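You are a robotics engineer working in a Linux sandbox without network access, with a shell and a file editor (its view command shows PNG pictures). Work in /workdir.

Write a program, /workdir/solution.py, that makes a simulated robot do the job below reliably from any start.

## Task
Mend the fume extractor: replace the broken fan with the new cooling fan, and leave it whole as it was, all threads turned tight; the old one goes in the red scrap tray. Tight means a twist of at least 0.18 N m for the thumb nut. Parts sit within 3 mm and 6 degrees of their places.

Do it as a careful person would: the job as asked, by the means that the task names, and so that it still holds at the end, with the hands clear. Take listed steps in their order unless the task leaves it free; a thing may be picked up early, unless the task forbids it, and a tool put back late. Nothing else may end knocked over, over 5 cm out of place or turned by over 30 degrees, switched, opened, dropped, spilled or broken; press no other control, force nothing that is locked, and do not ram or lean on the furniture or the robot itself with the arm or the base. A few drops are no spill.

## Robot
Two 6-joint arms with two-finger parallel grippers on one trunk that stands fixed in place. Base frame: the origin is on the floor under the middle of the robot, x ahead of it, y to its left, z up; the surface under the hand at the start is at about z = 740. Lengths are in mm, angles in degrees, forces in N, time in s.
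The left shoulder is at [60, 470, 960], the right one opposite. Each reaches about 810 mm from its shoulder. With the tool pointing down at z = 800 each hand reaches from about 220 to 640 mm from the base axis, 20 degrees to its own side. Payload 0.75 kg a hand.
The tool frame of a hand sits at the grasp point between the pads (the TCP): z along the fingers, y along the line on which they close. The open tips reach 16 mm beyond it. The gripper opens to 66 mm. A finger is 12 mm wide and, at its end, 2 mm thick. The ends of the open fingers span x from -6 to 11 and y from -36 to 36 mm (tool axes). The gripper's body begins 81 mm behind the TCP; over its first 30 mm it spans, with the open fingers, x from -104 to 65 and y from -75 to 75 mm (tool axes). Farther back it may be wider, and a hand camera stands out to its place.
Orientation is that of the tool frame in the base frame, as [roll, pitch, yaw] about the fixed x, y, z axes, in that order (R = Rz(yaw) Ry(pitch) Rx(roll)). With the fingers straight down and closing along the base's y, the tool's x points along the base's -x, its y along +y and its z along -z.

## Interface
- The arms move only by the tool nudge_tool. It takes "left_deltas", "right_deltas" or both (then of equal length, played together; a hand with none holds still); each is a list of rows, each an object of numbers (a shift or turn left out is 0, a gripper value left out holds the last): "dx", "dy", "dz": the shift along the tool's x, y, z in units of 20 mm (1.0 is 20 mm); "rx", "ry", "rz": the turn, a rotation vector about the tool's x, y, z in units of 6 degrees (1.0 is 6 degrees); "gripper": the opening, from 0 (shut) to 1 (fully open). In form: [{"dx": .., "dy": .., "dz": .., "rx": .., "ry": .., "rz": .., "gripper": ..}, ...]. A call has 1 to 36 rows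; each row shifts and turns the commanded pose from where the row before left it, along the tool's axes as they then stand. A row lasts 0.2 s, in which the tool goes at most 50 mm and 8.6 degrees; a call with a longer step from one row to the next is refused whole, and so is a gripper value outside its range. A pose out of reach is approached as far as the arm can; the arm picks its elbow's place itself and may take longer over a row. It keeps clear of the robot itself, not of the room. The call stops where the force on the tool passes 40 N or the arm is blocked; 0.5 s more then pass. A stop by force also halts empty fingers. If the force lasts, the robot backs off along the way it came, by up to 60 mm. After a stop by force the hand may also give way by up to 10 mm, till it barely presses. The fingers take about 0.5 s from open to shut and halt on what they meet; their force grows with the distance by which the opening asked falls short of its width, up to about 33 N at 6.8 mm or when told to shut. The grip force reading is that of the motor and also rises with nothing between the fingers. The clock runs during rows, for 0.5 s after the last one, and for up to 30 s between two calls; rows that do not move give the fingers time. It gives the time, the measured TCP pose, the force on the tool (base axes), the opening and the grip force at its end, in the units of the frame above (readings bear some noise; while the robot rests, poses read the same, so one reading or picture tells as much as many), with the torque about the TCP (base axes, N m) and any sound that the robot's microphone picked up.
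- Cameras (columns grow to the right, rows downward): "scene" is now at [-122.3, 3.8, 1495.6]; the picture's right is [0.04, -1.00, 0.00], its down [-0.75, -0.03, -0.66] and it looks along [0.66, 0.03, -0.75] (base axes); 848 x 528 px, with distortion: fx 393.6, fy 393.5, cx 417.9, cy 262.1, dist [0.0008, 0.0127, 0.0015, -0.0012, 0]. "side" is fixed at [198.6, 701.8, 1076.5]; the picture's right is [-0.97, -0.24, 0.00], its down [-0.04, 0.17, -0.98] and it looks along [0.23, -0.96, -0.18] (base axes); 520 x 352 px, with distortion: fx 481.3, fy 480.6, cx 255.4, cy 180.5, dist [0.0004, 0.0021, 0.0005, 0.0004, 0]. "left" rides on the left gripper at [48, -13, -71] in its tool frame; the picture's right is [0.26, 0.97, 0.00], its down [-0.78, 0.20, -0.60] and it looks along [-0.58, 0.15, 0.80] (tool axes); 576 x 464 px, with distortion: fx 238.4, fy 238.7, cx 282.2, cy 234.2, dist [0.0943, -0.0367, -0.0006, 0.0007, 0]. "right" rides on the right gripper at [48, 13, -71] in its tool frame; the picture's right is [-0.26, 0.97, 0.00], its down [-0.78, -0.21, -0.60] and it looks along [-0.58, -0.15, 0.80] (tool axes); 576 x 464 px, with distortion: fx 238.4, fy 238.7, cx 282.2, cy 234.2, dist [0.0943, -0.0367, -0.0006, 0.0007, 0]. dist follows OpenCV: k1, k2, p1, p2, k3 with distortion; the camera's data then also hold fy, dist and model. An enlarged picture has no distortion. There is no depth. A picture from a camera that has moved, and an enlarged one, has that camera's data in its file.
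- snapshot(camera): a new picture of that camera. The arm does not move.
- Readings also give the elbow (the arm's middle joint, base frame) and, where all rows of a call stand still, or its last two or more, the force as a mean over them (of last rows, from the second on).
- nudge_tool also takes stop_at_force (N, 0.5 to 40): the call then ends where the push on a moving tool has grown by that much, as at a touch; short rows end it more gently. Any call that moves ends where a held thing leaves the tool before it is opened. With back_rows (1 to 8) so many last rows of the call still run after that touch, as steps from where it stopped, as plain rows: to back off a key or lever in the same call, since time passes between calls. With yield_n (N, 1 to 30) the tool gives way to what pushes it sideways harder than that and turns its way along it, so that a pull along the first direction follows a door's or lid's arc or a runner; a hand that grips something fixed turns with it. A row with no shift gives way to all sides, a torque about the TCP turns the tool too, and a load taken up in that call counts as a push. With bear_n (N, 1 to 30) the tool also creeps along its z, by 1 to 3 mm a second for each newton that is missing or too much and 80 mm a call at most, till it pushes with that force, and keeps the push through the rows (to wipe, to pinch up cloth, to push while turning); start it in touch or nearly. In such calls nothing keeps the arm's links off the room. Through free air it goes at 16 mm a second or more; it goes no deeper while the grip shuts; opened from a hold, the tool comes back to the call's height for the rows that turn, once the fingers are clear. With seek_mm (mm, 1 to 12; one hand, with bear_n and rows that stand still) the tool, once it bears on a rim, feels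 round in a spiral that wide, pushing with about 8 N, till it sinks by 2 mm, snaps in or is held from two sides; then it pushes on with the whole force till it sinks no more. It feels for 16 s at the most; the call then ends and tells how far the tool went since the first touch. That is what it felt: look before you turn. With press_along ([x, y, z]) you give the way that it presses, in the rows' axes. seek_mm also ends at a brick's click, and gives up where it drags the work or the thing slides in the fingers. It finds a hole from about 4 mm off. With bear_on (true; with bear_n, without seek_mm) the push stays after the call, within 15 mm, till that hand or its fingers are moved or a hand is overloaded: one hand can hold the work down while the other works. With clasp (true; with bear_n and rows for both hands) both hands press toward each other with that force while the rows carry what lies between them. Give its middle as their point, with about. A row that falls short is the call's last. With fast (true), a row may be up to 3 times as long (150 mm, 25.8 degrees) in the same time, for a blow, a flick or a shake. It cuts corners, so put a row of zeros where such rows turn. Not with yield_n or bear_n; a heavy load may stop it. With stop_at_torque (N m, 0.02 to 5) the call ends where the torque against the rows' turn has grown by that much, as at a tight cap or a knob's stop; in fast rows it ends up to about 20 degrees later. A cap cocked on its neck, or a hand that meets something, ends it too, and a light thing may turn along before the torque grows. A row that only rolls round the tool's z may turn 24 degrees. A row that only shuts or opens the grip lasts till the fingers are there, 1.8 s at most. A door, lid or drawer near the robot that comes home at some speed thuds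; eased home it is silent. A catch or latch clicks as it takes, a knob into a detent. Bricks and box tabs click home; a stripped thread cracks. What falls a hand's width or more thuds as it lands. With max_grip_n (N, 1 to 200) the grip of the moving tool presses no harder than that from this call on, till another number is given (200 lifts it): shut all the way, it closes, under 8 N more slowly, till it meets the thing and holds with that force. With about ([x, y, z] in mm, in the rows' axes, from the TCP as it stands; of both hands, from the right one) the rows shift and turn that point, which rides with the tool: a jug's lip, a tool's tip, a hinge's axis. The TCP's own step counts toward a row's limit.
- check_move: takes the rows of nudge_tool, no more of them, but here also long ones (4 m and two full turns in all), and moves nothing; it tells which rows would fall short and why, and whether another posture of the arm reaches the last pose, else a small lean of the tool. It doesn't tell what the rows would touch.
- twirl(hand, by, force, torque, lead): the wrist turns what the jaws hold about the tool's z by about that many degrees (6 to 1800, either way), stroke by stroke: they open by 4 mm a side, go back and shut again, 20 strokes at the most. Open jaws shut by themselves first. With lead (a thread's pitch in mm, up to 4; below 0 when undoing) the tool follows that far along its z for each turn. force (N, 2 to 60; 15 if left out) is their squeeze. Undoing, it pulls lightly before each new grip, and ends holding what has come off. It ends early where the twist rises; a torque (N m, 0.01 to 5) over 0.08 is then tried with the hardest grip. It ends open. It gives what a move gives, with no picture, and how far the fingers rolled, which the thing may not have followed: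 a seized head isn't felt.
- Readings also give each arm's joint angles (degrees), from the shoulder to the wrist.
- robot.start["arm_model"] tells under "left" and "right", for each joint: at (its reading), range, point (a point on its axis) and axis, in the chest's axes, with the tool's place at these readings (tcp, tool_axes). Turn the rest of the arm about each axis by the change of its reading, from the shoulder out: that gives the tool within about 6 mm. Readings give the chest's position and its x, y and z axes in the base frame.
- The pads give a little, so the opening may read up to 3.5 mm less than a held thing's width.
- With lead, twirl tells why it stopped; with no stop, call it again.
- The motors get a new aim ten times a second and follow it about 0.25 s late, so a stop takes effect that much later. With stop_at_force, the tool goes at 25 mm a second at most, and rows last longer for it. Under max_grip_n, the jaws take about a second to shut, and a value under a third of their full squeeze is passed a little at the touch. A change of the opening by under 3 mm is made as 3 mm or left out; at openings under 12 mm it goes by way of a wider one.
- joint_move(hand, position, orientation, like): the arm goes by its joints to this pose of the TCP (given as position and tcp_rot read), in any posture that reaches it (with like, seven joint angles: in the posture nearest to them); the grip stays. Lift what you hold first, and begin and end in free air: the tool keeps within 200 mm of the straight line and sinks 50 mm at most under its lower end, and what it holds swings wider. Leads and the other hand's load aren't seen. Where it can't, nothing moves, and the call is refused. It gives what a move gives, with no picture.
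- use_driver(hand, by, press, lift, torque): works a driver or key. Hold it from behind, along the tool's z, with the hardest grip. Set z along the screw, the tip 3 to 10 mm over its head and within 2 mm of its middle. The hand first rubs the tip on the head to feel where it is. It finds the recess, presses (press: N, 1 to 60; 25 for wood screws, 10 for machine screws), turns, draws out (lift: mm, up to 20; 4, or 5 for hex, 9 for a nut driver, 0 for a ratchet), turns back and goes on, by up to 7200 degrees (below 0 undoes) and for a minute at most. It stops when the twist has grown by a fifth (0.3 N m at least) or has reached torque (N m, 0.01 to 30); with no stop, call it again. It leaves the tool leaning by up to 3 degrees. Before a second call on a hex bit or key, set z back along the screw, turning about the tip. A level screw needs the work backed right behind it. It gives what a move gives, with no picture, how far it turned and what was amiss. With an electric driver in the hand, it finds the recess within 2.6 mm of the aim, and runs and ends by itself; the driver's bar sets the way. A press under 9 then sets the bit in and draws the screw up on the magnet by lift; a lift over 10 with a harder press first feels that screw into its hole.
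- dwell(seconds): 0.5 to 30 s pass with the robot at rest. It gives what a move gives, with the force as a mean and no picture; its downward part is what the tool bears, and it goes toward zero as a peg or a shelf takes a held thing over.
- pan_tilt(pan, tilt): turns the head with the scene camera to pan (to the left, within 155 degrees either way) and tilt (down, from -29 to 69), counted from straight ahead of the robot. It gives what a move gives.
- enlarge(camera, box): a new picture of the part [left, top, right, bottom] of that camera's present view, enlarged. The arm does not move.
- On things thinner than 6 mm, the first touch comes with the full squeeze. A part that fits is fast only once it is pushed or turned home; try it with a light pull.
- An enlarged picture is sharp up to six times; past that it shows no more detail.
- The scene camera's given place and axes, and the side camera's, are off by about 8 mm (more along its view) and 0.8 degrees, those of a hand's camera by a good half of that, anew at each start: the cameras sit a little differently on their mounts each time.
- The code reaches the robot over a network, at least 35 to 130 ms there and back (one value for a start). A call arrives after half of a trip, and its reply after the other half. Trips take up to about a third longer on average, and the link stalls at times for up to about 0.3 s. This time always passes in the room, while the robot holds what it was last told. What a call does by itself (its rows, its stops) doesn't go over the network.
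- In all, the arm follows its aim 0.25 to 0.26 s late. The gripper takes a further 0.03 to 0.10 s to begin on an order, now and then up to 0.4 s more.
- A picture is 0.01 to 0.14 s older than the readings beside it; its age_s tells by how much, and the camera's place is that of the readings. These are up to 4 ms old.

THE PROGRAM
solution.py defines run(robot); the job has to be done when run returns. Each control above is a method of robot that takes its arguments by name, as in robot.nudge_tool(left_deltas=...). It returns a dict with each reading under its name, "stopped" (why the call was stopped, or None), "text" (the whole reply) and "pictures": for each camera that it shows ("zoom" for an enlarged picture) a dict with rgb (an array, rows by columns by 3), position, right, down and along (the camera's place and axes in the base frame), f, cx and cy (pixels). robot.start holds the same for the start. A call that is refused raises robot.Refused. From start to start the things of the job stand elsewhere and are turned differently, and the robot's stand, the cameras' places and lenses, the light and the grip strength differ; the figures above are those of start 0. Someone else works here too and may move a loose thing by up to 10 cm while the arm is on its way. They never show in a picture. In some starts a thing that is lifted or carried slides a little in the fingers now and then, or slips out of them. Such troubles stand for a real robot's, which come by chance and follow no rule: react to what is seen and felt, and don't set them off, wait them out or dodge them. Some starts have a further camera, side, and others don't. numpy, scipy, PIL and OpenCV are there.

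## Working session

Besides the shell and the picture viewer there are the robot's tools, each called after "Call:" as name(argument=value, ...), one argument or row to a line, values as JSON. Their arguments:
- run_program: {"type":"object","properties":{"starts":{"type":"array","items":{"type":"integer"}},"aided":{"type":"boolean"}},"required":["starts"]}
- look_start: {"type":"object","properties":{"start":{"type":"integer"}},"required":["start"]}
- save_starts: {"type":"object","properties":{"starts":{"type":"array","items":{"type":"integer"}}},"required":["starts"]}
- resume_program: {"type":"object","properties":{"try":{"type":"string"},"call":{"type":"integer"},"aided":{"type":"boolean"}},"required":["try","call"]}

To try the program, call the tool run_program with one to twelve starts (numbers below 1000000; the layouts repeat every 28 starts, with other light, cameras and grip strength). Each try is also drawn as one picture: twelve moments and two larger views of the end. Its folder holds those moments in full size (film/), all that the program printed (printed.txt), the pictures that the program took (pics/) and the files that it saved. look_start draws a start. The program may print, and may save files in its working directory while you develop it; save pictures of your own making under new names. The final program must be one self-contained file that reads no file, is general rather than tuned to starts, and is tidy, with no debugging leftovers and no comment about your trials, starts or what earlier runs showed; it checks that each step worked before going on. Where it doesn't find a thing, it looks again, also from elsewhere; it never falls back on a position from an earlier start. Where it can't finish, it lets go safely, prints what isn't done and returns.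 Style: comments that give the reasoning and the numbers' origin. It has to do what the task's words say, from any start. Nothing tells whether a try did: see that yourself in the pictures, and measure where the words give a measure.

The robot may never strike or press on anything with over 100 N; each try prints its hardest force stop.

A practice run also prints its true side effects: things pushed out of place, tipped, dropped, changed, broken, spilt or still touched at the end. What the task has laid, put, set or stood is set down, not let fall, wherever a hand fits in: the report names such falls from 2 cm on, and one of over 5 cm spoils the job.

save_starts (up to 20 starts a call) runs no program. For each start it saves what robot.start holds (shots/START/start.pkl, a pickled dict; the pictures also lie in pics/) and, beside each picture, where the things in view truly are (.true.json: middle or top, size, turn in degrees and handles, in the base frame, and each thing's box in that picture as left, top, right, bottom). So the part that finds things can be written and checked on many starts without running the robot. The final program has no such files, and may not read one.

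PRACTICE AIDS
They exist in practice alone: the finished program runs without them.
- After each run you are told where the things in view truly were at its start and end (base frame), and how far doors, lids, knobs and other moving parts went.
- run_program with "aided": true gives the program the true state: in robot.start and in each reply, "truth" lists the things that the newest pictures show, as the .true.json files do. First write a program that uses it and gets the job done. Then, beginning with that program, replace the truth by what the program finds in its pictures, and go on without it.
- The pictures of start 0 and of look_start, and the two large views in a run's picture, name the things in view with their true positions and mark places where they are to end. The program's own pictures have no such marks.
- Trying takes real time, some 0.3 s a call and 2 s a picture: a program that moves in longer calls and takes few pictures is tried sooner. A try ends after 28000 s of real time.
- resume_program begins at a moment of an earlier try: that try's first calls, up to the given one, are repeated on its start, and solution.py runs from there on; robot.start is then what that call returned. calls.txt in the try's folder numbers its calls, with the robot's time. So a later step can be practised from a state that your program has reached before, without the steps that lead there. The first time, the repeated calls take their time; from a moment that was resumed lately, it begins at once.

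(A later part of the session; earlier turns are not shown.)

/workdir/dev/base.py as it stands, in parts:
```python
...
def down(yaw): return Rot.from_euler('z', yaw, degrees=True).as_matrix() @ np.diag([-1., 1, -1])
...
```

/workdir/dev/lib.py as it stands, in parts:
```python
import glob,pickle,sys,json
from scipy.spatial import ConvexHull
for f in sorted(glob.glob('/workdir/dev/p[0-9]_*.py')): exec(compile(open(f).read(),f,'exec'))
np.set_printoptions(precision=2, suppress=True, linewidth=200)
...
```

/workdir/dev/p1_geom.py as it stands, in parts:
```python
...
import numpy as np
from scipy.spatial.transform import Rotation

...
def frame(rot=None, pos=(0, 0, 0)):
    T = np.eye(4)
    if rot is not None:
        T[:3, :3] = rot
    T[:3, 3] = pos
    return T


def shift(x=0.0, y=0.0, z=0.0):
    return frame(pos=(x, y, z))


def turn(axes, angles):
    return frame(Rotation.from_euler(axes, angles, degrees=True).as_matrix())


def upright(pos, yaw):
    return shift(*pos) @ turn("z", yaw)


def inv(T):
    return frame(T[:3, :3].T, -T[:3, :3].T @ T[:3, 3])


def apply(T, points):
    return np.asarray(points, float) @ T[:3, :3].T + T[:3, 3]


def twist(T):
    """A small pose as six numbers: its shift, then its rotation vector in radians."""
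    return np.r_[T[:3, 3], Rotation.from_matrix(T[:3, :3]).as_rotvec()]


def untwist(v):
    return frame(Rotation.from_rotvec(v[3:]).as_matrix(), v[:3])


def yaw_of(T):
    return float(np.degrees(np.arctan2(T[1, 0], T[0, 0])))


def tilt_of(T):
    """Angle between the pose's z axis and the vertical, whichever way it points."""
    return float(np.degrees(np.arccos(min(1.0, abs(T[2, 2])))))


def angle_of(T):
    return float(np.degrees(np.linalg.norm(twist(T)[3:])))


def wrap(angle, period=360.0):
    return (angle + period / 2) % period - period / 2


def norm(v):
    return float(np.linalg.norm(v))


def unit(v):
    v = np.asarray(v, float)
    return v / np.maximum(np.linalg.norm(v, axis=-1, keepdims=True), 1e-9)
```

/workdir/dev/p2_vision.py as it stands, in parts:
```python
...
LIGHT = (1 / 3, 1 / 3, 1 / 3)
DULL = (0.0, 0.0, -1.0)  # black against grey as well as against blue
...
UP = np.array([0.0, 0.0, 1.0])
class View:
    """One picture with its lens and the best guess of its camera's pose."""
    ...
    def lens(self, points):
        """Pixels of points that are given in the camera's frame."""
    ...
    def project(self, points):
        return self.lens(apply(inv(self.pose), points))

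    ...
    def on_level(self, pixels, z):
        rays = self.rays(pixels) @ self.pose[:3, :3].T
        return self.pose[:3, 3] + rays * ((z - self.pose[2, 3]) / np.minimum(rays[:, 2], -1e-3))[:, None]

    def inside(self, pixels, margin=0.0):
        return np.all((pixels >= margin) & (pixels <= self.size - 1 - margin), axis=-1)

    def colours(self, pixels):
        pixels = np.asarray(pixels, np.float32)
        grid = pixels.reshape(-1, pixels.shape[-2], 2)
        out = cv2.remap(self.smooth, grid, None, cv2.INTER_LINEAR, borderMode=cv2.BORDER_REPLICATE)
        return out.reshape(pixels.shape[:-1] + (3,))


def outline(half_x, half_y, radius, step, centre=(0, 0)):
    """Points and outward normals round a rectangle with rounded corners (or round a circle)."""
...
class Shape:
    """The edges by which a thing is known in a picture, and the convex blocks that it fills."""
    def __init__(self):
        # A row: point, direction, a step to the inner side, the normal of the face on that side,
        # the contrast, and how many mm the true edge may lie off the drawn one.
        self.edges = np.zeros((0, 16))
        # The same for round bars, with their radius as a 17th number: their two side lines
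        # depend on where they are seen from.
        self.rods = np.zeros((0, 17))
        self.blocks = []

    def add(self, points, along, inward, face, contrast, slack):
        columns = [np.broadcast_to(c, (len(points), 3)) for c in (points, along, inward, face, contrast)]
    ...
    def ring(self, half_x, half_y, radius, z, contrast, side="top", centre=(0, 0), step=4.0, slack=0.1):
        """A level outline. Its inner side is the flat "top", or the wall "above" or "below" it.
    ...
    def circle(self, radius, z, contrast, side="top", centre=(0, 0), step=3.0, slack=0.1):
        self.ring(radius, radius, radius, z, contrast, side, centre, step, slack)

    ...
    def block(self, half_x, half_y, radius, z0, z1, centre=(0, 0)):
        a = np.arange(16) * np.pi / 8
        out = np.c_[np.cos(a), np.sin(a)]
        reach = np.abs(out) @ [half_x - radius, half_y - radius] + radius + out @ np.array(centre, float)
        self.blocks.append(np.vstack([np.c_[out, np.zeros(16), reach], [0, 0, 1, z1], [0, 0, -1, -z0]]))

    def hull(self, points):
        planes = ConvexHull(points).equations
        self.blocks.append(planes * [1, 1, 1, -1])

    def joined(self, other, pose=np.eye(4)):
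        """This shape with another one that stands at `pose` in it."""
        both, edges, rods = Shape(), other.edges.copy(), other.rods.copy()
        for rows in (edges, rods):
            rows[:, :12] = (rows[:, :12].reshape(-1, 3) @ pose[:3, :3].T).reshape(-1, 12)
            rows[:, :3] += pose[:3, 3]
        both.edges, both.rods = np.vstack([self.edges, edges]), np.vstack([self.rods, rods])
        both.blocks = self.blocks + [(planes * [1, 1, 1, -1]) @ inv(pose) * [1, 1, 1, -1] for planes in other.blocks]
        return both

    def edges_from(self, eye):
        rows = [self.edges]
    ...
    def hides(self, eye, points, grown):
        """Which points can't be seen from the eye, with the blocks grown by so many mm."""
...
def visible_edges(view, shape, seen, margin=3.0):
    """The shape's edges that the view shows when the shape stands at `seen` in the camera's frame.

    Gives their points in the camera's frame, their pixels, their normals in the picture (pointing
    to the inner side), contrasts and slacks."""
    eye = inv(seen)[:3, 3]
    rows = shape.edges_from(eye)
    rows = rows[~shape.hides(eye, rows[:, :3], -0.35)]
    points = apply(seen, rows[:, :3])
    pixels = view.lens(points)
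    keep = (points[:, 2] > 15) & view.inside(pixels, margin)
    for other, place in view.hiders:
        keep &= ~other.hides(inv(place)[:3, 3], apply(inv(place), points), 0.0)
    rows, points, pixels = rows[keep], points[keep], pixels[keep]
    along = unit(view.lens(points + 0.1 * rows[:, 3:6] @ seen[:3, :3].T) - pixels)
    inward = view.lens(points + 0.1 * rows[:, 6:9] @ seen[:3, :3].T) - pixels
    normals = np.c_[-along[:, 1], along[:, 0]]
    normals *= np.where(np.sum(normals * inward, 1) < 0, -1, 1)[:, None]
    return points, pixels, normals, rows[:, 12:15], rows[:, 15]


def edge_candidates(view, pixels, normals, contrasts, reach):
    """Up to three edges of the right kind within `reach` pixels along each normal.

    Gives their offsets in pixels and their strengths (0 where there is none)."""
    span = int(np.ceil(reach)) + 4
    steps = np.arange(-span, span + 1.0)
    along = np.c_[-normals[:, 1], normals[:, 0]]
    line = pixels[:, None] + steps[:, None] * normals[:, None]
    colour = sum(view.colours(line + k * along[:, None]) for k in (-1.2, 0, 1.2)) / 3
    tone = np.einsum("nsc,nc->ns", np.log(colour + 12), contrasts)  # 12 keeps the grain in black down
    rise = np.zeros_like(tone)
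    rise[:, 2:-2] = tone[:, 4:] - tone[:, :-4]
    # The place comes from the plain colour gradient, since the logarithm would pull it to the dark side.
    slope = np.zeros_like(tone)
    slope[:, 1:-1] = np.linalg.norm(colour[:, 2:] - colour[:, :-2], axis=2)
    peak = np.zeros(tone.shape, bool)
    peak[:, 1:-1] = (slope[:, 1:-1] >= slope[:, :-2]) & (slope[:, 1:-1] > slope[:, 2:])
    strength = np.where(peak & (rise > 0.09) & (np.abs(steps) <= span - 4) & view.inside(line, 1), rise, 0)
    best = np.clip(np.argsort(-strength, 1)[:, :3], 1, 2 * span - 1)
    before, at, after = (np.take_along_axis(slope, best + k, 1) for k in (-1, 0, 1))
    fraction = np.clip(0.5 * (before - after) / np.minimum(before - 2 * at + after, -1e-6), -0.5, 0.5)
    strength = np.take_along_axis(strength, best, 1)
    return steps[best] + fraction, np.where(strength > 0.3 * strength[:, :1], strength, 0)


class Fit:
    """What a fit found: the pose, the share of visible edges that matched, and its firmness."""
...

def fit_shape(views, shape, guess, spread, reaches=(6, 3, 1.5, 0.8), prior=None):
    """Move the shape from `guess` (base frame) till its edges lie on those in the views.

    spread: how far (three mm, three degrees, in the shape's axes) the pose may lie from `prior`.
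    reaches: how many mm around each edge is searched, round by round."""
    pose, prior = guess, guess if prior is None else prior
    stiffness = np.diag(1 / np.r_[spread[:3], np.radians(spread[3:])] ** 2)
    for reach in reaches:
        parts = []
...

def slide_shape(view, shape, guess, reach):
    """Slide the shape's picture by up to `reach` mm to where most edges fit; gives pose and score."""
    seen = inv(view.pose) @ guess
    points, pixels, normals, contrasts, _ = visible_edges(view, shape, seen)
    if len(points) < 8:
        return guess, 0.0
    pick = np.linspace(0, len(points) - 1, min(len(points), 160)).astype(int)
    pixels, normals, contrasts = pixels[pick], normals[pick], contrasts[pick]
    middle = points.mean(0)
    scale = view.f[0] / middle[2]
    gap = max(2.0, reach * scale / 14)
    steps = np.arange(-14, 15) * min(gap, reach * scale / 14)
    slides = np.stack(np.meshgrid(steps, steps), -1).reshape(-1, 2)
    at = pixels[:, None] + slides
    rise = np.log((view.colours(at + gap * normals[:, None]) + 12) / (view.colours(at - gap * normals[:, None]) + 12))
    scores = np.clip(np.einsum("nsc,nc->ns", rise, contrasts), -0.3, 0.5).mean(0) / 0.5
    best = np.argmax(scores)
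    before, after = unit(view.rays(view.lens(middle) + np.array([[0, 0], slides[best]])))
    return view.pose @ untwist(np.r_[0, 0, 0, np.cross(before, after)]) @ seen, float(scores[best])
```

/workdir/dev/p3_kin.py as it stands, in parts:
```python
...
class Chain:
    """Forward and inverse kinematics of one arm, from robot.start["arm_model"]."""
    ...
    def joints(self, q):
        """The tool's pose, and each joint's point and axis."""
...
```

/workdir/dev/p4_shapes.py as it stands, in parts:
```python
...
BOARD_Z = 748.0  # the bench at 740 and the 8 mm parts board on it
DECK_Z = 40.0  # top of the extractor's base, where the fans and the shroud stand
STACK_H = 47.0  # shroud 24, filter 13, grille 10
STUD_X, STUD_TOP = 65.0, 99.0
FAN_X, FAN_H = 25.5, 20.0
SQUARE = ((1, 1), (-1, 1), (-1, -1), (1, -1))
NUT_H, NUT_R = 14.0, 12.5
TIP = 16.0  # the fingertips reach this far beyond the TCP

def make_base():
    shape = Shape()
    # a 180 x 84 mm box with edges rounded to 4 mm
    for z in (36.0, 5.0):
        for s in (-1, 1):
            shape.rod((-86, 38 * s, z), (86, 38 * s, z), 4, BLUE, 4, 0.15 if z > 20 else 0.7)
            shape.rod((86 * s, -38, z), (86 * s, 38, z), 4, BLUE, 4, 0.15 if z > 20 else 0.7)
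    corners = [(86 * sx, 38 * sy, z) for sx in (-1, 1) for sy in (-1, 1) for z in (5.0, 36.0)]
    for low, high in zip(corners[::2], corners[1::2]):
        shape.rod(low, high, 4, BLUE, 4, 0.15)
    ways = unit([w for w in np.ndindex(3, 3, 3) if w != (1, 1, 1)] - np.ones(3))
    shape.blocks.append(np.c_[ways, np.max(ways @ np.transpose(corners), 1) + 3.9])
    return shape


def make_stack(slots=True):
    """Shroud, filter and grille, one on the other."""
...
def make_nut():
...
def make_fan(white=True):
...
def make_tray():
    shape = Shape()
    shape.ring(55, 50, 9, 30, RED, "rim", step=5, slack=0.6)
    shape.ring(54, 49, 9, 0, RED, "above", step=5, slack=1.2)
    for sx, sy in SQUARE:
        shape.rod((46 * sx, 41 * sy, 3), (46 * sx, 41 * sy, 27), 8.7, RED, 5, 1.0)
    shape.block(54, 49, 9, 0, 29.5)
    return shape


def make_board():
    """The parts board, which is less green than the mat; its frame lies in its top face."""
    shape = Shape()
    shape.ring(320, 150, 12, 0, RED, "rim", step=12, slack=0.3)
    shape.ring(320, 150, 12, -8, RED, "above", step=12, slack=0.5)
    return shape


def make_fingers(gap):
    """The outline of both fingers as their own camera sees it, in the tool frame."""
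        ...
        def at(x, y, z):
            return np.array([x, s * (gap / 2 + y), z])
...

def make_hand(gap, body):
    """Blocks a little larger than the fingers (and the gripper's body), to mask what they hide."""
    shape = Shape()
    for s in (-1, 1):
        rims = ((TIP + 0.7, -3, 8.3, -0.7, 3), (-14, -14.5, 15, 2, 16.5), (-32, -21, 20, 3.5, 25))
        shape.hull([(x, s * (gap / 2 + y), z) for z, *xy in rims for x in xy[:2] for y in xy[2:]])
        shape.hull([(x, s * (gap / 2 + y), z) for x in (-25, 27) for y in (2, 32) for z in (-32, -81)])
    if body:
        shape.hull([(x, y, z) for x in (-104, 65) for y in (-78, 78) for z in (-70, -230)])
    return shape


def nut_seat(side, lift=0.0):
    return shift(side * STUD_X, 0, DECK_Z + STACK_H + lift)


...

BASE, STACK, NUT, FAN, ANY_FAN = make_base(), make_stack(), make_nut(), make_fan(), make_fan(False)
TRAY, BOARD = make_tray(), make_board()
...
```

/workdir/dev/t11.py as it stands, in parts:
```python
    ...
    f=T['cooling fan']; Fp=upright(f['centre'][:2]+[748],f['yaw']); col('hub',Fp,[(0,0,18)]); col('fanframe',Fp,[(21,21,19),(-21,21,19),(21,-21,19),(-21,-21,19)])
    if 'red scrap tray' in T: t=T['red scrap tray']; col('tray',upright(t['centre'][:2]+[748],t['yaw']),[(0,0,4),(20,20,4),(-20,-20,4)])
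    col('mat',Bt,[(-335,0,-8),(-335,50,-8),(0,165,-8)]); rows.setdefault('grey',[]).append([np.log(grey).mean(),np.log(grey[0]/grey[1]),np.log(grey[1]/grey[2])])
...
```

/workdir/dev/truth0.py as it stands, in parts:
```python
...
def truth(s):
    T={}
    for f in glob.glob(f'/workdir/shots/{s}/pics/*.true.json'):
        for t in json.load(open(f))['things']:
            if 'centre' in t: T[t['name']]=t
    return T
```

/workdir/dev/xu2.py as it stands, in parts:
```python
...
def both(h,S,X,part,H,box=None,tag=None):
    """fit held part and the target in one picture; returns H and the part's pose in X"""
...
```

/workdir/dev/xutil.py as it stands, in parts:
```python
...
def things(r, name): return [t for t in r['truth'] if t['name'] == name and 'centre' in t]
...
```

```bash
cd /workdir; mkdir -p dev/old; cp dev/p*_*.py dev/old/; mv dev/e[0-9]*.py dev/t[1-8].py dev/base.py dev/xutil.py dev/old/ 2>/dev/null
python3 - <<'E'
s=open('dev/p1_geom.py').read()
s=s.replace('''def twist(T):''','''def levelled(T, z):
    return upright((T[0, 3], T[1, 3], z), yaw_of(T))


def between(A, B, share):
    return frame((A @ untwist(share * twist(inv(A) @ B)))[:3, :3], A[:3, 3] + share * (B[:3, 3] - A[:3, 3]))


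def twist(T):''')
s=s.replace('''def apply(T, points):''','''def apply(T, points):''')
s=s.replace("from scipy.spatial.transform import Rotation","from scipy.spatial import ConvexHull\nfrom scipy.spatial.transform import Rotation")
open('dev/p1_geom.py','w').write(s)

s=open('dev/p2_vision.py').read()
s=s.replace('''        self.blocks = []

''','''        self.blocks = []  # each a set of planes: outward normal and distance
        self.tops = np.zeros((0, 3))  # points on its upper faces, which a hand must keep clear of

''')
s=s.replace('''[0, 0, 1, z1], [0, 0, -1, -z0]]))
''','''[0, 0, 1, z1], [0, 0, -1, -z0]]))
        for inset in np.arange(0, min(half_x, half_y), 14.0):
            xy = outline(half_x - inset, half_y - inset, max(radius - inset, 0), 12.0, centre)[0]
            self.tops = np.vstack([self.tops, np.c_[xy, np.full(len(xy), z1)]])
''')
s=s.replace('''        planes = ConvexHull(points).equations
        self.blocks.append(planes * [1, 1, 1, -1])
''','''        self.blocks.append(np.unique(ConvexHull(points).equations.round(6), axis=0) * [1, 1, 1, -1])

    def grown(self, by):
        """Its blocks alone, larger by so many mm all round."""
        shape = Shape()
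        shape.blocks = [planes + [0, 0, 0, by] for planes in self.blocks]
        return shape

    def clearance(self, poses, points):
        """For each of its poses, about how far its blocks stay from the points."""
        if len(points) == 0:
            return np.full(len(poses), np.inf)
        local = (points - poses[:, None, :3, 3]) @ poses[:, :3, :3]
        return np.min([(local @ planes[:, :3].T - planes[:, 3]).max(2).min(1) for planes in self.blocks], 0)
''')
s=s.replace('''        return both

''','''        both.tops = np.vstack([self.tops, apply(pose, other.tops)])
        return both

''')
s=s.replace('''    def colours(self, pixels):''','''    def hidden(self, points):
        """Which of these points (in the camera's frame) lie behind something that is known."""
        hidden = np.zeros(len(points), bool)
        for other, place in self.hiders:
            hidden |= other.hides(inv(place)[:3, 3], apply(inv(place), points), 0.0)
        return hidden

    def shows(self, points):
        points = apply(inv(self.pose), points)
        return (points[:, 2] > 15) & self.inside(self.lens(points), 1) & ~self.hidden(points)

    def tones(self, points):
        """Logarithms of red, green and blue where these points lie; 12 keeps the grain in black down."""
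        return np.log(self.colours(self.project(points)) + 12)

    def colours(self, pixels):''')
s=s.replace('''    keep = (points[:, 2] > 15) & view.inside(pixels, margin)
    for other, place in view.hiders:
        keep &= ~other.hides(inv(place)[:3, 3], apply(inv(place), points), 0.0)
''','''    keep = (points[:, 2] > 15) & view.inside(pixels, margin) & ~view.hidden(points)
''')
s=s.replace("contrasts)  # 12 keeps the grain in black down","contrasts)")
open('dev/p2_vision.py','w').write(s)

s=open('dev/p4_shapes.py').read()
s=s.replace('''    ways = unit([w for w in np.ndindex(3, 3, 3) if w != (1, 1, 1)] - np.ones(3))
    shape.blocks.append(np.c_[ways, np.max(ways @ np.transpose(corners), 1) + 3.9])
''','''    shape.block(90, 42, 4, 0, DECK_Z)
    ways = unit([w for w in np.ndindex(3, 3, 3) if w != (1, 1, 1)] - np.ones(3))
    shape.blocks[0] = np.c_[ways, np.max(ways @ np.transpose(corners), 1) + 3.9]
    for side in SIDES:
        shape.circle(21.5, DECK_Z, DULL, centre=(side * FAN_X, 0))  # the vent under a fan
        shape.block(3, 3, 3, DECK_Z, STUD_TOP, centre=(side * STUD_X, 0))
''')
s=s.replace("SQUARE = ((1","SIDES = (-1, 1)\nSQUARE = ((1")
s=s.replace('''    shape.block(54, 49, 9, 0, 29.5)
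''','''    shape.block(54, 49, 9, 0, TRAY_FLOOR)
    for s in SIDES:
        shape.block(2, 47, 2, 0, 29.5, centre=(52.5 * s, 0))
        shape.block(52, 2, 2, 0, 29.5, centre=(0, 47.5 * s))
''')
s=s.replace("TIP = 16.0","TRAY_FLOOR = 4.0\nBOARD_HALF = np.array([320.0, 150.0])\nTIP = 16.0")
s=s.replace("shape.ring(320, 150, 12,","shape.ring(*BOARD_HALF, 12,")
a=s.index('def make_hand'); b=s.index('def nut_seat')
s=s[:a]+'''def make_jaws(gap):
    """Blocks a little larger than the fingers."""
    shape = Shape()
    for s in SIDES:
        rims = ((TIP + 0.7, -3, 8.3, -0.7, 3), (-14, -14.5, 15, 2, 16.5), (-32, -21, 20, 3.5, 25))
        shape.hull([(x, s * (gap / 2 + y), z) for z, *xy in rims for x in xy[:2] for y in xy[2:]])
        shape.hull([(x, s * (gap / 2 + y), z) for x in (-25, 27) for y in (2, 32) for z in (-32, -81)])
    return shape


def make_gripper():
    """The gripper's body as the robot's data give it, and a housing round its camera."""
    shape = Shape()
    shape.hull([(x, y, z) for x in (-104, 65) for y in (-75, 75) for z in (-81, -230)])
    shape.hull([(x, y, z) for x in (25, 75) for y in (-35, 35) for z in (-52, -110)])
    return shape


'''+s[b:]
a=s.index('BASE, STACK, NUT')
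s=s[:a]+'''BASE, STACK, PLAIN_STACK, NUT = make_base(), make_stack(), make_stack(False), make_nut()
WHITE_FAN, ANY_FAN, TRAY, BOARD, GRIPPER = make_fan(), make_fan(False), make_tray(), make_board(), make_gripper()
STACK_SEAT = shift(z=DECK_Z)
'''
open('dev/p4_shapes.py','w').write(s)
E
cat > dev/p5_hand.py <<'E'


# ----------------------------------------------------------------------------------------------
# One arm: where it truly is, and how it gets somewhere
# ----------------------------------------------------------------------------------------------

DOWN = turn("y", 180)  # the tool pointing down, its camera on the -x side
ROW_KEYS = ("dx", "dy", "dz", "rx", "ry", "rz")
ARM, WRIST = 605.0, 199.7  # from the shoulder to the wrist when stretched, and from there to the TCP
# Degrees by which each joint stays behind its command, measured by moving to and fro at 500 mm
# of reach: SAG whichever way it moved, DRAG in the way it moved.
SAG = np.array([0.0, -1.25, -0.37, 0.0, 0.0, 0.0])
DRAG = np.array([0.11, 0.93, 0.48, 0.17, 0.24, 0.12])
STIFFNESS = np.array([200.0, 200.0, 200.0, 40.0, 40.0, 10.0])  # N m per radian


class Trouble(Exception):
    """A step did not go as planned."""


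class Link:
    """The robot with its latest readings."""

    def __init__(self, robot):
        self.robot, self.state = robot, robot.start

    def call(self, name, **arguments):
        try:
            reply = getattr(self.robot, name)(**arguments)
        except self.robot.Refused as refusal:
            raise Trouble(f"{name} was refused: {refusal}") from None
        if "left_position" in reply:
            self.state = reply
        return reply

    def picture(self, camera, box=None):
        if box is None:
            return View(self.call("snapshot", camera=camera)["pictures"][camera])
        return View(self.call("enlarge", camera=camera, box=[int(round(b)) for b in box])["pictures"]["zoom"])


class Hand:
    def __init__(self, link, name):
        self.link, self.name, self.side = link, name, 1 if name == "left" else -1
        start = link.state
        chest = frame(np.array(start["chest axes"], float).T, start["chest position"])
        self.chain = Chain(start["arm_model"][name], chest)
        self.aim = self.chain.home.copy()  # the commanded pose, as joint angles
        self.mount = shift(48, -13 * self.side, -71) @ turn("xyz", [-36.64, 0, 90 - 14.84 * self.side])
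        # The true pose is that of the readings with six joint offsets (radians) and a shift (mm).
        self.error = np.zeros(9)
        self.doubt = np.diag(np.r_[np.radians([0.6, 0.6, 0.8, 2, 2, 3]), 15, 15, 6] ** 2)
        self.fixed_at = self.angles()
        self.sag, self.drag = np.zeros(6), np.ones(6)  # how this arm differs from SAG and DRAG

    def read(self, what):
        return self.link.state[f"{self.name}_{what}"]

    def angles(self):
        return np.array(self.read("joint angles"), float)[self.chain.used]

    def fine_angles(self):
        """The joint angles that go with the pose reading, which is the finer one in position."""
        q = self.chain.solve(self.reading(), self.angles())
        return self.angles() if q is None else q

    def gap(self):
        return float(self.read("finger_gap"))

    def reading(self):
        return shift(*self.read("position")) @ turn("xyz", self.read("tcp_rot"))

    def pose(self):
        """Where the tool truly is."""
        q = self.angles()
        true = shift(*self.error[6:]) @ self.chain.pose(q + np.degrees(self.error[:6]))
        return true @ inv(self.chain.pose(q)) @ self.reading()

    def wrist(self, goals):
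        """The way from the shoulder to the wrist, for one pose of the tool or many."""
        return goals[..., :3, 3] - WRIST * goals[..., :3, 2] - self.error[6:] - self.chain.points[1]

    def bearing(self, goals):
        wrist = self.wrist(goals)
        return np.degrees(np.arctan2(wrist[..., 1], wrist[..., 0]))

    def roll_at(self, goals):
        """About how far the last joint is turned from its middle."""
        return wrap(np.degrees(np.arctan2(-goals[..., 1, 0], -goals[..., 0, 0])) - self.bearing(goals))

    def slack(self, goals):
        """By how many mm the wrist stays within the stretched arm's length."""
        return ARM - np.linalg.norm(self.wrist(goals), axis=-1)

    def solve(self, goal):
        """The joint readings at which the tool is truly at `goal`."""
        guess = [-self.side * self.bearing(goal), 15, 75, 0, 90, np.clip(self.side * self.roll_at(goal), -170, 170)]
        q = self.chain.solve(shift(*-self.error[6:]) @ goal, guess) if self.slack(goal) > 3 else None
        if q is not None:
            q -= np.degrees(self.error[:6])
            if np.all((q > self.chain.range[:, 0] + 1) & (q < self.chain.range[:, 1] - 1)):
                return q
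        raise Trouble(f"the {self.name} hand can't reach {np.round(goal[:3, 3])}")

    def rows(self, start, end):
        """The rows from one command to the next, each with the command that it ends at."""
        step = twist(inv(self.chain.pose(start)) @ self.chain.pose(end))
        rolls = np.allclose(start[:5], end[:5], atol=1e-9)
        turned = max(np.degrees(norm(step[3:])), np.abs(end - start).max())
        aims = np.linspace(start, end, 1 + max(1, int(np.ceil(max(norm(step[:3]) / 45, turned / (23.5 if rolls else 8))))))
        for before, after in zip(aims, aims[1:]):
            step = twist(inv(self.chain.pose(before)) @ self.chain.pose(after))
            row = dict(zip(ROW_KEYS, map(float, np.r_[step[:3] / 20, np.degrees(step[3:]) / 6])))
            yield {"rz": row["rz"]} if rolls else row, after

    def play(self, path, opening=None, **options):
        """Command joint angles one after the other; a lone number in the path is a gap for the fingers.

        opening: a gap that they take on the way. Tells whether an asked-for stop on torque came."""
        plan, aim = [], self.aim
        for end in path:
            plan += [({"gripper": end / 66}, aim)] if np.isscalar(end) else self.rows(aim, end)
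            aim = plan[-1][1]
        if opening is not None:
            plan[0][0]["gripper"] = opening / 66
        for first in range(0, len(plan), 36):
            rows, aims = zip(*plan[first:first + 36])
            stopped = self.link.call("nudge_tool", **{f"{self.name}_deltas": list(rows)}, **options)["stopped"]
            self.aim = aims[-1]
            if stopped:
                self.rebase()
                if "torque" in stopped and "stop_at_torque" in options:
                    return True
                raise Trouble(f"the {self.name} hand was stopped: {stopped}")
        return False

    def line(self, start, end, step):
        """Joint angles along a straight line, in steps that fit a row."""
        A, B = self.chain.pose(start), self.chain.pose(end)
        poses = [self.chain.pose(q) for q in np.linspace(start, end, 5)]
        turned = sum(angle_of(inv(a) @ b) for a, b in zip(poses, poses[1:]))
        count = max(1, int(np.ceil(max(norm(B[:3, 3] - A[:3, 3]) / step, turned / 7.0))))
        path = []
        for share in np.arange(1, count + 1) / count:
            q = start + share * (end - start)
            straight = self.chain.solve(frame(self.chain.pose(q)[:3, :3], A[:3, 3] + share * (B[:3, 3] - A[:3, 3])), q)
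            path.append(q if straight is None else straight)
        return path

    def friction(self, q):
        """A joint comes to rest short of its command: by a sag, plus a drag in the way it moved."""
        _, points, _ = self.chain.joints(q)
        load = norm((points[4] - points[1])[:2]) / 500  # the shoulder's grows with the arm's lever
        return SAG * [1, load, 1, 1, 1, 1] + self.sag, DRAG * [1, load, 1, 1, 1, 1] * self.drag

    def rest(self):
        """The command that holds the arm where it is, with no joint pulling."""
        q = self.fine_angles()
        return q + self.friction(q)[0]

    def pushing(self, q, force):
        """What to add to the command so that the tool pushes with this force (N, base axes)."""
        T, points, axes = self.chain.joints(q)
        return np.degrees(np.cross(axes, T[:3, 3] - points) @ force / 1000 / STIFFNESS)

    def rebase(self):
        """Rows only add to the last command, so set that to a known pose."""
        self.aim = self.rest()
        pose = self.chain.pose(self.aim)
        self.link.call("joint_move", hand=self.name, position=pose[:3, 3].tolist(),
                       orientation=Rotation.from_matrix(pose[:3, :3]).as_euler("xyz", degrees=True).tolist(),
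                       like=[float(a) for a in self.read("joint angles")])

    def move(self, *goals, opening=None, step=30.0, force=None):
        """Go along straight lines, each joint commanded ahead by what its friction holds back.

        force: what the tool is to push with. Without one it touches nothing, so a miss tells of friction."""
        path, aims = [self.fine_angles()], []
        for goal in goals:
            first = len(path) - 1
            path += self.line(path[-1], self.solve(goal), step)
            for k in range(first + 1, len(path)):
                sag, drag = self.friction(path[k])
                heading = np.clip((path[k] - path[max(first, k - 8)]) / 0.08, -1, 1)
                aims.append(path[k] + sag + heading * drag + (0 if force is None else self.pushing(path[k], force)))
        self.play(aims + aims[-1:], opening)
        if force is None:
            short = np.clip(path[-1] - self.fine_angles(), -DRAG, DRAG)
            self.sag += 0.2 * short
            self.drag = np.clip(self.drag + 0.1 * heading * short / DRAG, 0.5, 1.6)

    def miss(self, goal):
        return self.pose()[:3, 3] - goal[:3, 3]

    def trim(self, goal):
        """Correct the last mm or two sideways by the wrist, whose short lever gives the finest steps."""
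        q = self.fine_angles()
        T, points, axes = self.chain.joints(q)
        slopes = np.vstack([np.cross(axes, T[:3, 3] - points).T[:2], axes.T[2:]])[:, 3:]
        change = np.zeros(6)
        change[3:] = np.degrees(np.linalg.solve(slopes, np.r_[-self.miss(goal)[:2], twist(goal @ inv(self.pose()))[5]]))
        sag, drag = self.friction(q)
        self.play([q + sag + change + np.clip(change / 0.08, -1, 1) * drag * 0.7] * 2)

    def place(self, goal, step=8.0, within=0.8, height=1.5, tries=4):
        """Move, and correct till the tool is so near sideways and in height."""
        for _ in range(tries):
            miss = self.miss(goal)
            if abs(miss[2]) > height or norm(miss[:2]) > 2.5 or angle_of(inv(goal) @ self.pose()) > 2:
                self.move(goal, step=step)
            elif norm(miss[:2]) > within:
                self.trim(goal)

    def rolled(self, aim, angle):
        """The command that rolls the tool about its z; a positive angle tightens a thread."""
        return aim - [0, 0, 0, 0, 0, self.side * angle]

    def view(self, box=None):
        view = self.link.picture(self.name, box)
        view.pose = self.pose() @ self.mount
        view.hiders = [(make_jaws(self.gap()), inv(self.mount))]
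        return view

    def find_fingers(self):
        """Learn how the camera sits on its mount from where it sees the open fingers."""
        view, fingers = self.view([150, 110, 430, 300]), make_fingers(self.gap())
        view.pose, view.hiders = self.mount, []
        guess = slide_shape(view, fingers, np.eye(4), 13)[0]
        fit = fit_shape(view, fingers, guess, [5, 5, 5, 0.4, 0.4, 0.4], (4, 3, 2, 1, 0.6, 0.5), np.eye(4))
        if fit.share > 0.5:
            self.mount = inv(fit.pose) @ self.mount
        return fit.share > 0.5

    def fix(self, view, expected, doubt, fit):
        """A thing was expected here, within `doubt` (three mm, three degrees), and seen at fit.pose.

        Shares the difference between the arm's error and the thing (a Kalman step); gives its new pose."""
        q = self.angles()
        moved = min(1.0, 0.15 + np.abs(q - self.fixed_at).max() / 25)
        # The joints' play and sag change with the posture; the wrist's play is about 1.3 degrees.
        self.doubt += np.diag(np.r_[np.radians([0.25, 0.25, 0.3, 0.7, 0.7, 0.5]), 1, 1, 1] ** 2) * moved ** 2
        _, points, axes = self.chain.joints(q + np.degrees(self.error[:6]))
        back = expected[:3, :3].T
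        slopes = np.zeros((6, 9))
        slopes[:3, :6] = back @ np.cross(axes, expected[:3, 3] - self.error[6:] - points).T
        slopes[3:, :6] = back @ axes.T
        slopes[:3, 6:] = back
        loose = np.diag(np.r_[doubt[:3], np.radians(doubt[3:])] ** 2)
        weight = fit.information @ np.linalg.inv(np.eye(6) + loose @ fit.information)
        self.doubt = np.linalg.inv(np.linalg.inv(self.doubt) + slopes.T @ weight @ slopes)
        seen, before, step = inv(view.pose) @ fit.pose, self.error.copy(), np.zeros(9)
        for _ in range(4):
            miss = twist(inv(expected) @ self.pose() @ self.mount @ seen) - slopes @ step
            step = -self.doubt @ slopes.T @ weight @ miss
            self.error = before + step
        self.fixed_at, view.pose = q, self.pose() @ self.mount
        return expected @ untwist(loose @ weight @ twist(inv(expected) @ view.pose @ seen))
E
python3 - <<'E'
s=open('/workdir/dev/p2_vision.py').read()
a=s.index('def fit_shape'); b=s.index('def slide_shape')
s=s[:a]+'''def fit_shape(view, shape, guess, spread, reaches, prior=None):
    """Move the shape from `guess` (base frame) till its edges lie on those in the view.

    spread: how far (three mm, three degrees, in the shape's axes) the pose may lie from `prior`.
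    reaches: how many mm around each edge is searched, round by round."""
    pose, prior = guess, guess if prior is None else prior
    stiffness = np.diag(1 / np.maximum(np.r_[spread[:3], np.radians(spread[3:])], 1e-4) ** 2)
    for reach in reaches:
        seen = inv(view.pose) @ pose
        points, pixels, normals, contrasts, slack = visible_edges(view, shape, seen)
        if len(points) < 12:
            return Fit(pose)
        scale = view.f[0] / np.median(points[:, 2])
        window, noise = max(reach * scale, 2.5), np.hypot(0.35, slack * scale)
        offsets, strengths = edge_candidates(view, pixels, normals, contrasts, window)
        local = apply(inv(seen), points)
        moves = [np.broadcast_to(e, local.shape) for e in np.eye(3)] + [np.cross(e, local) / 50 for e in np.eye(3)]
        slopes = [np.sum((view.lens(points + 0.05 * m @ seen[:3, :3].T) - pixels) * normals, 1) / 0.05 for m in moves]
        slopes = np.stack(slopes, 1) * [1, 1, 1, 50, 50, 50]
        step, away = np.zeros(6), twist(inv(prior) @ pose)
        for width in (1.0, 0.7, 0.5, 0.35, 0.25):
            # Each sample pulls toward its nearest candidate, the less the farther off that is.
            limit = np.maximum(window * width * 1.3, 3.5 * noise)
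            misses = np.where(strengths > 0, offsets - (slopes @ step)[:, None], 1e6)
            miss = np.take_along_axis(misses, np.argmin(np.abs(misses), 1)[:, None], 1)[:, 0]
            weights = np.maximum(1 - (miss / limit) ** 2, 0) ** 2 / np.maximum(noise, limit / 5) ** 2
            weights *= 0.25  # neighbouring samples share their errors
            information = slopes.T @ (weights[:, None] * slopes)
            step += np.linalg.solve(information + stiffness, slopes.T @ (weights * miss) - stiffness @ (away + step))
        pose = pose @ untwist(step)
    matched = np.abs(miss) < 3 * noise
    return Fit(pose, float(matched.mean()), int(matched.sum()), information)


'''+s[b:]
open('/workdir/dev/p2_vision.py','w').write(s)
E
cat > dev/p6_bench.py <<'E'


# ----------------------------------------------------------------------------------------------
# What stands where
# ----------------------------------------------------------------------------------------------

# Colours as bounds on three logarithms, each against the grey board in the same picture:
# brightness, red over green, and green over blue.
BLUES = ((-9, -9, -9), (0.3, -0.06, -0.1))
REDS = ((-9, 0.5, -0.3), (9, 9, 0.3))
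YELLOWS = ((-9, 0.0, 0.28), (9, 0.35, 9))
BLACKS = ((-9, -0.12, -0.1), (-0.4, 0.12, 0.1))
GOOD_FIT = 0.55  # the share of edges that match is over 0.7 for a true fit, and under 0.45 by chance


class Thing:
    """A rigid thing. It lies loose, sits on another one, or is held: `local` is its pose on its host."""

    def __init__(self, name, shape, colour, period, plain=None):
        self.name, self.own, self.plain, self.colour = name, shape, plain or shape, colour
        self.period = period  # it looks the same when turned by so many degrees (0: by any)
        self.half, self.height = shape.tops[:, :2].max(0), shape.tops[:, 2].max()
        self.host, self.local, self.parts = None, None, []
        self.doubt = np.zeros(6)  # how far (three mm, three degrees) it may be from there

    def pose(self):
        return self.local if self.host is None else self.host.pose() @ self.local

    def put(self, host, local):
        if isinstance(self.host, Thing):
            self.host.parts.remove(self)
        if isinstance(host, Thing):
            host.parts.append(self)
        self.host, self.local = host, local

    def root(self):
        return self.host if isinstance(self.host, Thing) else self

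    def shape(self, plain=False, without=None):
        """With all that sits on it. The plain one has no repeating edges that a rough fit could mix up."""
        shape = self.plain if plain else self.own
        for part in self.parts:
            if part is not without:
                shape = shape.joined(part.shape(plain), part.local)
        return shape

    def turns(self, pose):
        """All the poses that look like this one."""
        return np.array([pose @ turn("z", a) for a in range(0, 360, self.period or 30)])


def sight(view, plain, full, guess, reach, spread):
    """Fit a shape that may be up to `reach` mm from the guess, first roughly and then finely."""
    fits = []
    for slid in (False, True):
        start = slide_shape(view, plain, guess, reach)[0] if slid else guess
        rough = fit_shape(view, plain, start, spread, (6, 4, 3, 2) if reach > 6 else (3, 2))
        fits.append(fit_shape(view, full, rough.pose, spread, (3, 2, 1.5, 0.8, 0.6), start))
        if fits[-1].share > 0.75:
            break
    return max(fits, key=lambda fit: fit.share)


def find_board(view):
    """The board is the 640 x 300 mm patch that isn't green, with green mat around it."""
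    cell = 6.0
    x, y = np.meshgrid(np.arange(100, 1000, cell), np.arange(-700, 700, cell))
    points = np.stack([x, y, np.full(x.shape, BOARD_Z)], -1)
    green = np.clip(view.tones(points) @ [-5, 10, -5] - 1, 0, 1) * view.inside(view.project(points))
    u, v = np.meshgrid(*[np.arange(-66, 67) * cell] * 2)
    found = []
    for yaw in range(-180, 0, 3):
        out = (np.abs(apply(turn("z", -yaw), np.stack([u, v, 0 * u], -1))[..., :2]) - BOARD_HALF).max(-1)
        band, edge, inner = (out > 3) & (out < 21), (out < -3) & (out > -21), out < -3
        pattern = band / band.sum() - edge / edge.sum() - inner / inner.sum()
        scores = cv2.filter2D(green, -1, pattern, borderType=cv2.BORDER_CONSTANT)
        found.append((scores.max(), yaw, points.reshape(-1, 3)[np.argmax(scores)].tolist()))
    _, yaw, middle = max(found)
    return fit_shape(view, BOARD, upright(middle, yaw), [25, 25, 15, 1.5, 1.5, 4], (20, 10, 5, 3))


class Bench:
    """The robot's hands and cameras, and what they have shown of the things."""

    def __init__(self, robot):
        self.link = Link(robot)
        self.left, self.right = self.hands = Hand(self.link, "left"), Hand(self.link, "right")
        self.base = Thing("extractor", BASE, BLUES, 180)
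        self.stack = Thing("cover", STACK, BLUES, 180, PLAIN_STACK)
        self.nuts = {side: Thing("thumb nut", NUT, YELLOWS, 0) for side in SIDES}
        self.new_fan = Thing("new fan", WHITE_FAN, BLACKS, 90)
        self.old_fan = Thing("broken fan", ANY_FAN, BLACKS, 90)
        self.kept_fan = Thing("sound fan", WHITE_FAN, BLACKS, 90)
        self.tray = Thing("scrap tray", TRAY, REDS, 180)
        self.things = [self.base, self.tray, self.stack, self.new_fan, self.old_fan, self.kept_fan, *self.nuts.values()]
        self.stack.put(self.base, STACK_SEAT)
        for side, nut in self.nuts.items():
            nut.put(self.base, nut_seat(side))
        self.board = None  # its pose
        self.overview = None  # the scene camera's whole picture, with its corrected pose

    def roots(self, without=()):
        """The things whose place is known and that don't sit on another one."""
        return [t for t in self.things if t.local is not None and t.root() is t and t not in without]

    def load(self, hand):
        return next((thing for thing in self.things if thing.host is hand), None)

    def inset(self, points):
        """How far inside the board's outline the points lie."""
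        return (BOARD_HALF - np.abs(apply(inv(self.board), points)[..., :2])).min(-1)

    def board_points(self, margin, cell):
        x, y = np.meshgrid(*(np.arange(-half - margin, half + margin + 1, cell) for half in BOARD_HALF))
        return apply(self.board, np.stack([x, y, 0 * x], -1))

    def masked(self, view, own_hiders, *subjects):
        """Let the view know of all that may hide the subjects."""
        view.hiders = own_hiders + [(t.shape().grown(2), inv(view.pose) @ t.pose()) for t in self.roots(subjects)]
        return view

    def lay(self, thing, pose, doubt):
        """Note where a loose thing lies. It lies flat on the board, unless it hangs over the edge."""
        flat = self.inset(pose[:3, 3]) > min(30, thing.half.min() + 5)
        thing.put(None, levelled(pose, BOARD_Z) if flat else pose)
        thing.doubt = np.array([doubt, doubt, 0, 0, 0, doubt] if flat else [doubt, doubt, 3, 6, 6, doubt], float)

    # -- the scene camera

    def level_scene(self):
        """The board is level and of known height, which corrects the scene camera's given pose."""
        for pan, tilt in ((0, 48), (-15, 55), (15, 40)):
            self.link.call("pan_tilt", pan=pan, tilt=tilt)
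            self.overview = self.link.picture("scene")
            fit = find_board(self.overview)
            if fit.share > GOOD_FIT:
                self.board = fit.pose
                fit = fit_shape(self.scene_view(self.board_points(30, 20)), BOARD, fit.pose, [25, 25, 15, 1.5, 1.5, 4], (5, 3, 2))
                self.board = levelled(fit.pose, BOARD_Z)
                self.overview.pose = self.board @ inv(fit.pose) @ self.overview.pose
                return
        raise Trouble("the parts board was not found")

    def scene_view(self, points):
        """An enlarged picture that holds these points."""
        pixels = self.overview.project(np.reshape(points, (-1, 3)))
        low, high = np.maximum(pixels.min(0) - 4, 0), np.minimum(pixels.max(0) + 4, self.overview.size)
        view = self.link.picture("scene", [*low, *high])
        view.pose = self.overview.pose
        return view

    def against_board(self, view, points):
        """Brightness, red over green and green over blue at the points, against the board's grey."""
        spots = self.board_points(-15, 15).reshape(-1, 3)
        spots = spots[view.shows(spots)]
        grey = np.median(view.tones(spots), 0) if len(spots) else np.zeros(3)
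        return (view.tones(points) - grey) @ np.transpose([LIGHT, (1, -1, 0), (0, 1, -1)])

    def is_white(self, view, pose):
        """A sound fan's hub is white, lighter than the board; the burnt-out one's is brown."""
        return np.median(self.against_board(view, apply(pose, [(5 * x, 5 * y, 18.25) for x, y in SQUARE]))[:, 0]) > -0.15

    def search(self, view, thing):
        """The best fit of the thing at the patches of its colour on and around the board."""
        cell = 4.0
        points = self.board_points(100, cell) + 0.7 * thing.shape().tops[:, 2].max() * UP
        colours = self.against_board(view, points)
        mask = np.all((colours > thing.colour[0]) & (colours < thing.colour[1]), -1)
        mask &= view.shows(points.reshape(-1, 3)).reshape(mask.shape)
        heat = cv2.GaussianBlur(mask.astype(np.float32), (0, 0), 0.6 * thing.half.mean() / cell)
        plain, full, fits = thing.shape(True), thing.shape(), [Fit(None)]
        for _ in range(6):
            middle = points.reshape(-1, 3)[np.argmax(heat)]
            if heat.max() < 0.12 or fits[-1].share > 0.8:
                break
            heat[np.linalg.norm(points - middle, axis=-1) < 1.5 * thing.half.max()] = 0
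            tries = [slide_shape(view, plain, upright((*middle[:2], BOARD_Z), yaw), 0.4 * thing.half.max() + 5)
                     for yaw in range(0, thing.period or 1, 10)]
            for guess, _ in sorted(tries, key=lambda found: -found[1])[:3]:
                guess = levelled(guess, BOARD_Z) if view is None else self.dropped(view, guess)
                fit = sight(view, plain, full, guess, 10, self.freedom(thing, guess))
                if thing.colour is not BLACKS or self.is_white(view, fit.pose) == (thing.own is WHITE_FAN):
                    fits.append(fit)
        return max(fits, key=lambda fit: fit.share)

    def dropped(self, view, pose):
        """The level pose on the board that lies on the same line of sight."""
        middle = view.on_level(view.project(pose[:3, 3]), BOARD_Z)[0]
        return upright(middle, yaw_of(pose))

    def freedom(self, thing, pose):
        """How far a fit may move a thing that lies about here."""
        flat = self.inset(pose[:3, 3]) > 35
        return [15, 15, *((2, 1, 1) if flat else (5, 8, 8)), 10 if thing.period else 0]

    def survey(self, view):
        """Find the loose things anew; gives those that this view doesn't show."""
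        own_hiders, missing = list(view.hiders), []
        for thing in self.things:
            if thing.host is None and (thing.local is not None or thing in (self.base, self.tray, self.new_fan)):
                fit = Fit(None) if thing.local is None else sight(
                    self.masked(view, own_hiders, thing), thing.shape(True), thing.shape(), thing.local, 12,
                    self.freedom(thing, thing.local))
                if fit.share > GOOD_FIT:
                    self.lay(thing, fit.pose, 1.5)
                else:
                    missing.append(thing)
        for thing in list(missing):
            fit = self.search(self.masked(view, own_hiders, *missing), thing)
            if fit.share > GOOD_FIT:
                turns = thing.turns(fit.pose)
                same = 0 if thing.local is None else np.argmin([angle_of(inv(thing.local) @ T) for T in turns])
                self.lay(thing, turns[same], 1.5)
                missing.remove(thing)
        return missing

    # -- the hands' cameras

    def align(self, hand):
        """The board's outline tells how far the hand is from where it reads."""
        view = hand.view()
        self.masked(view, view.hiders)
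        guess = slide_shape(view, BOARD, self.board, 40)[0]
        fit = fit_shape(view, BOARD, guess, [25, 25, 10, 4, 4, 4], (25, 15, 8, 4, 2))
        if fit.share > GOOD_FIT:
            hand.fix(view, self.board, np.array([0.5, 0.5, 0.3, 0.05, 0.05, 0.05]), fit)
        return fit.share > GOOD_FIT

    def look(self, hand, thing=None, without=None):
        """Take a picture, and learn from it how the hand holds its load and how it stands to the thing."""
        view, load = hand.view(), self.load(hand)
        fingers = view.hiders
        if load is not None:
            fit = sight(view, load.shape(True), load.shape(), load.pose(), 6, [3, 3, 3, 4, 4, 4 if load.period else 0])
            if fit.share < GOOD_FIT:
                raise Trouble(f"the {load.name} doesn't sit in the hand as it did")
            load.local = inv(hand.pose()) @ fit.pose
        if thing is not None and thing is not load:
            expected = thing.pose()
            spread = [10, 10, 10, 6, 6, 6] if thing.period else [10, 10, 5, 1, 1, 0]
            fit = sight(self.masked(view, fingers, thing), thing.shape(True, without), thing.shape(False, without),
                        expected, 28, spread)
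            off = twist(inv(expected) @ fit.pose)
            if fit.share < GOOD_FIT or norm(off[:3]) > 18 or abs(np.degrees(off[5])) > 12:
                raise Trouble(f"the {thing.name} is not where it was")
            self.lay(thing, hand.fix(view, expected, thing.doubt, fit), 0.4)
        return view

    def measure(self, view, part, spread, reach=5):
        """Fit one part of the extractor by itself, and note how it sits there."""
        rest = part.host.shape(without=part)
        hiders = view.hiders
        view.hiders = hiders + [(rest.grown(-0.5), inv(view.pose) @ part.host.pose())]
        fit = sight(view, part.shape(True), part.shape(), part.pose(), reach, spread)
        view.hiders = hiders
        if fit.share < GOOD_FIT:
            raise Trouble(f"the {part.name} is not where it should be")
        part.local = inv(part.host.pose()) @ fit.pose
E
sed -i 's/guess = levelled(guess, BOARD_Z) if view is None else self.dropped(view, guess)/guess = self.dropped(view, guess)/' dev/p6_bench.py
cat > dev/t12.py <<'E'
import sys,time; sys.path.insert(0,'/workdir/dev')
from lib import *; from truth0 import truth
class R:
    Refused=KeyError
for s in range(28):
    T=truth(s); R.start=pickle.load(open(f'shots/{s}/start.pkl','rb')); v=View(R.start['pictures']['scene']); t0=time.time()
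    b=Bench(R); F=find_board(v); b.board=levelled(F.pose,748); v.pose=b.board@inv(F.pose)@v.pose
    B=T['grey parts board']; Bt=upright(B['centre'][:2]+[748],B['yaw']); C=Bt@inv(b.board)
    miss=b.survey(v); out=[]
    for t,n in ((b.base,'fume extractor base'),(b.tray,'red scrap tray'),(b.new_fan,'cooling fan')):
        if t.local is None or n not in T: out.append('--'); continue
        P=C@t.local; out.append('%5.1f %5.1f %5.1f tilt %2.0f'%(*(P[:2,3]-T[n]['centre'][:2]),wrap(yaw_of(P)-T[n]['yaw'],t.period),tilt_of(P)))
    print(s,' | '.join(out),[t.name for t in miss],round(time.time()-t0,1))
E
python3 dev/t12.py
```

```text
0  -0.9  -0.1  -0.4 tilt  0 |  -5.7   0.2   0.2 tilt  0 | -- ['new fan'] 3.6
1  -7.6  -0.8   0.0 tilt  0 |  -7.7  -0.1  -0.6 tilt  0 | -- ['new fan'] 3.5
2   0.9   0.2   0.3 tilt  0 |   4.5  -0.3   1.0 tilt  0 | -- ['new fan'] 2.8
3   1.8  -0.5   0.0 tilt  0 |   0.6  -0.0   0.1 tilt  0 | -- ['new fan'] 3.5
4   1.1  -0.3   0.0 tilt  0 |   0.9  -0.0  -0.9 tilt  0 | -- ['new fan'] 3.3
5   1.7  -0.3   0.3 tilt  0 |  -1.5   3.1   0.2 tilt  0 | -- ['new fan'] 3.5
6   2.7  -0.5  -0.5 tilt  0 |  -1.9   1.4  -0.2 tilt  0 | -- ['new fan'] 2.9
7   0.3  -0.6  -0.0 tilt  0 |  -2.4   2.6   0.2 tilt  0 | -- ['new fan'] 3.2
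8   0.7  -0.2   0.3 tilt  0 |  -2.0   3.0   0.3 tilt  0 | -- ['new fan'] 3.6
9  -3.9  -0.2  -0.3 tilt  0 |  -5.5   0.5  -0.5 tilt  0 | -- ['new fan'] 3.1
10   3.2  -0.9   0.9 tilt  0 |   6.7  -3.7   0.5 tilt  0 | -- ['new fan'] 4.3
11  -2.6   0.4  -0.1 tilt  0 |  -3.8   1.3   0.2 tilt  0 | -- ['new fan'] 5.2
12  -3.7   0.2  -0.3 tilt  0 |  -5.2   0.7  -0.2 tilt  0 | -- ['new fan'] 4.1
13   0.4   0.7  -0.3 tilt  0 |  -1.6   1.9   0.3 tilt  0 | -- ['new fan'] 3.1
14  -3.4  -2.3  -0.1 tilt  0 | -- | -- ['scrap tray', 'new fan'] 3.3
15   3.8   0.8  -0.1 tilt  0 |  -0.7   2.3  -0.2 tilt  0 | -- ['new fan'] 4.0
16   1.5  -1.0  -0.8 tilt  0 |  -0.3  -1.2   0.1 tilt  0 | -- ['new fan'] 4.9
17   3.3  -1.2  -0.8 tilt  0 |  -2.0   1.3   0.4 tilt  0 | -- ['new fan'] 4.4
18  -4.7   0.2  -0.2 tilt  0 |  -1.4  -1.0   0.3 tilt  0 | -- ['new fan'] 4.5
19  -2.5   1.1   0.1 tilt  0 |  -2.2   1.3   0.9 tilt  0 | -- ['new fan'] 4.3
20  -4.2  -0.3   0.9 tilt  0 |   0.6  -2.5   0.7 tilt  0 | -- ['new fan'] 3.1
21   2.5   0.9   0.3 tilt  0 |   4.9  -0.1   0.1 tilt  0 | -- ['new fan'] 4.2
22  -2.9  -0.2   0.0 tilt  0 |  -4.8   1.2  -0.2 tilt  0 | -- ['new fan'] 4.4
23  -0.2  -0.6  -0.4 tilt  0 |  -5.8   0.2  -0.6 tilt  0 | -- ['new fan'] 4.1
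24  -4.3  -0.4  -0.2 tilt  0 |  -4.8  -0.6  -0.9 tilt  0 | -- ['new fan'] 4.7
25  -2.6  -0.6   0.5 tilt  0 |  -5.2   1.4  -0.4 tilt  0 | -- ['new fan'] 3.5
26  -0.4   1.4  -0.3 tilt  0 |   0.8   4.0   0.9 tilt  0 | -- ['new fan'] 2.9
27   1.8  -1.0  -0.1 tilt  0 |  -1.2  -0.6   0.7 tilt  0 | -- ['new fan'] 4.2
```

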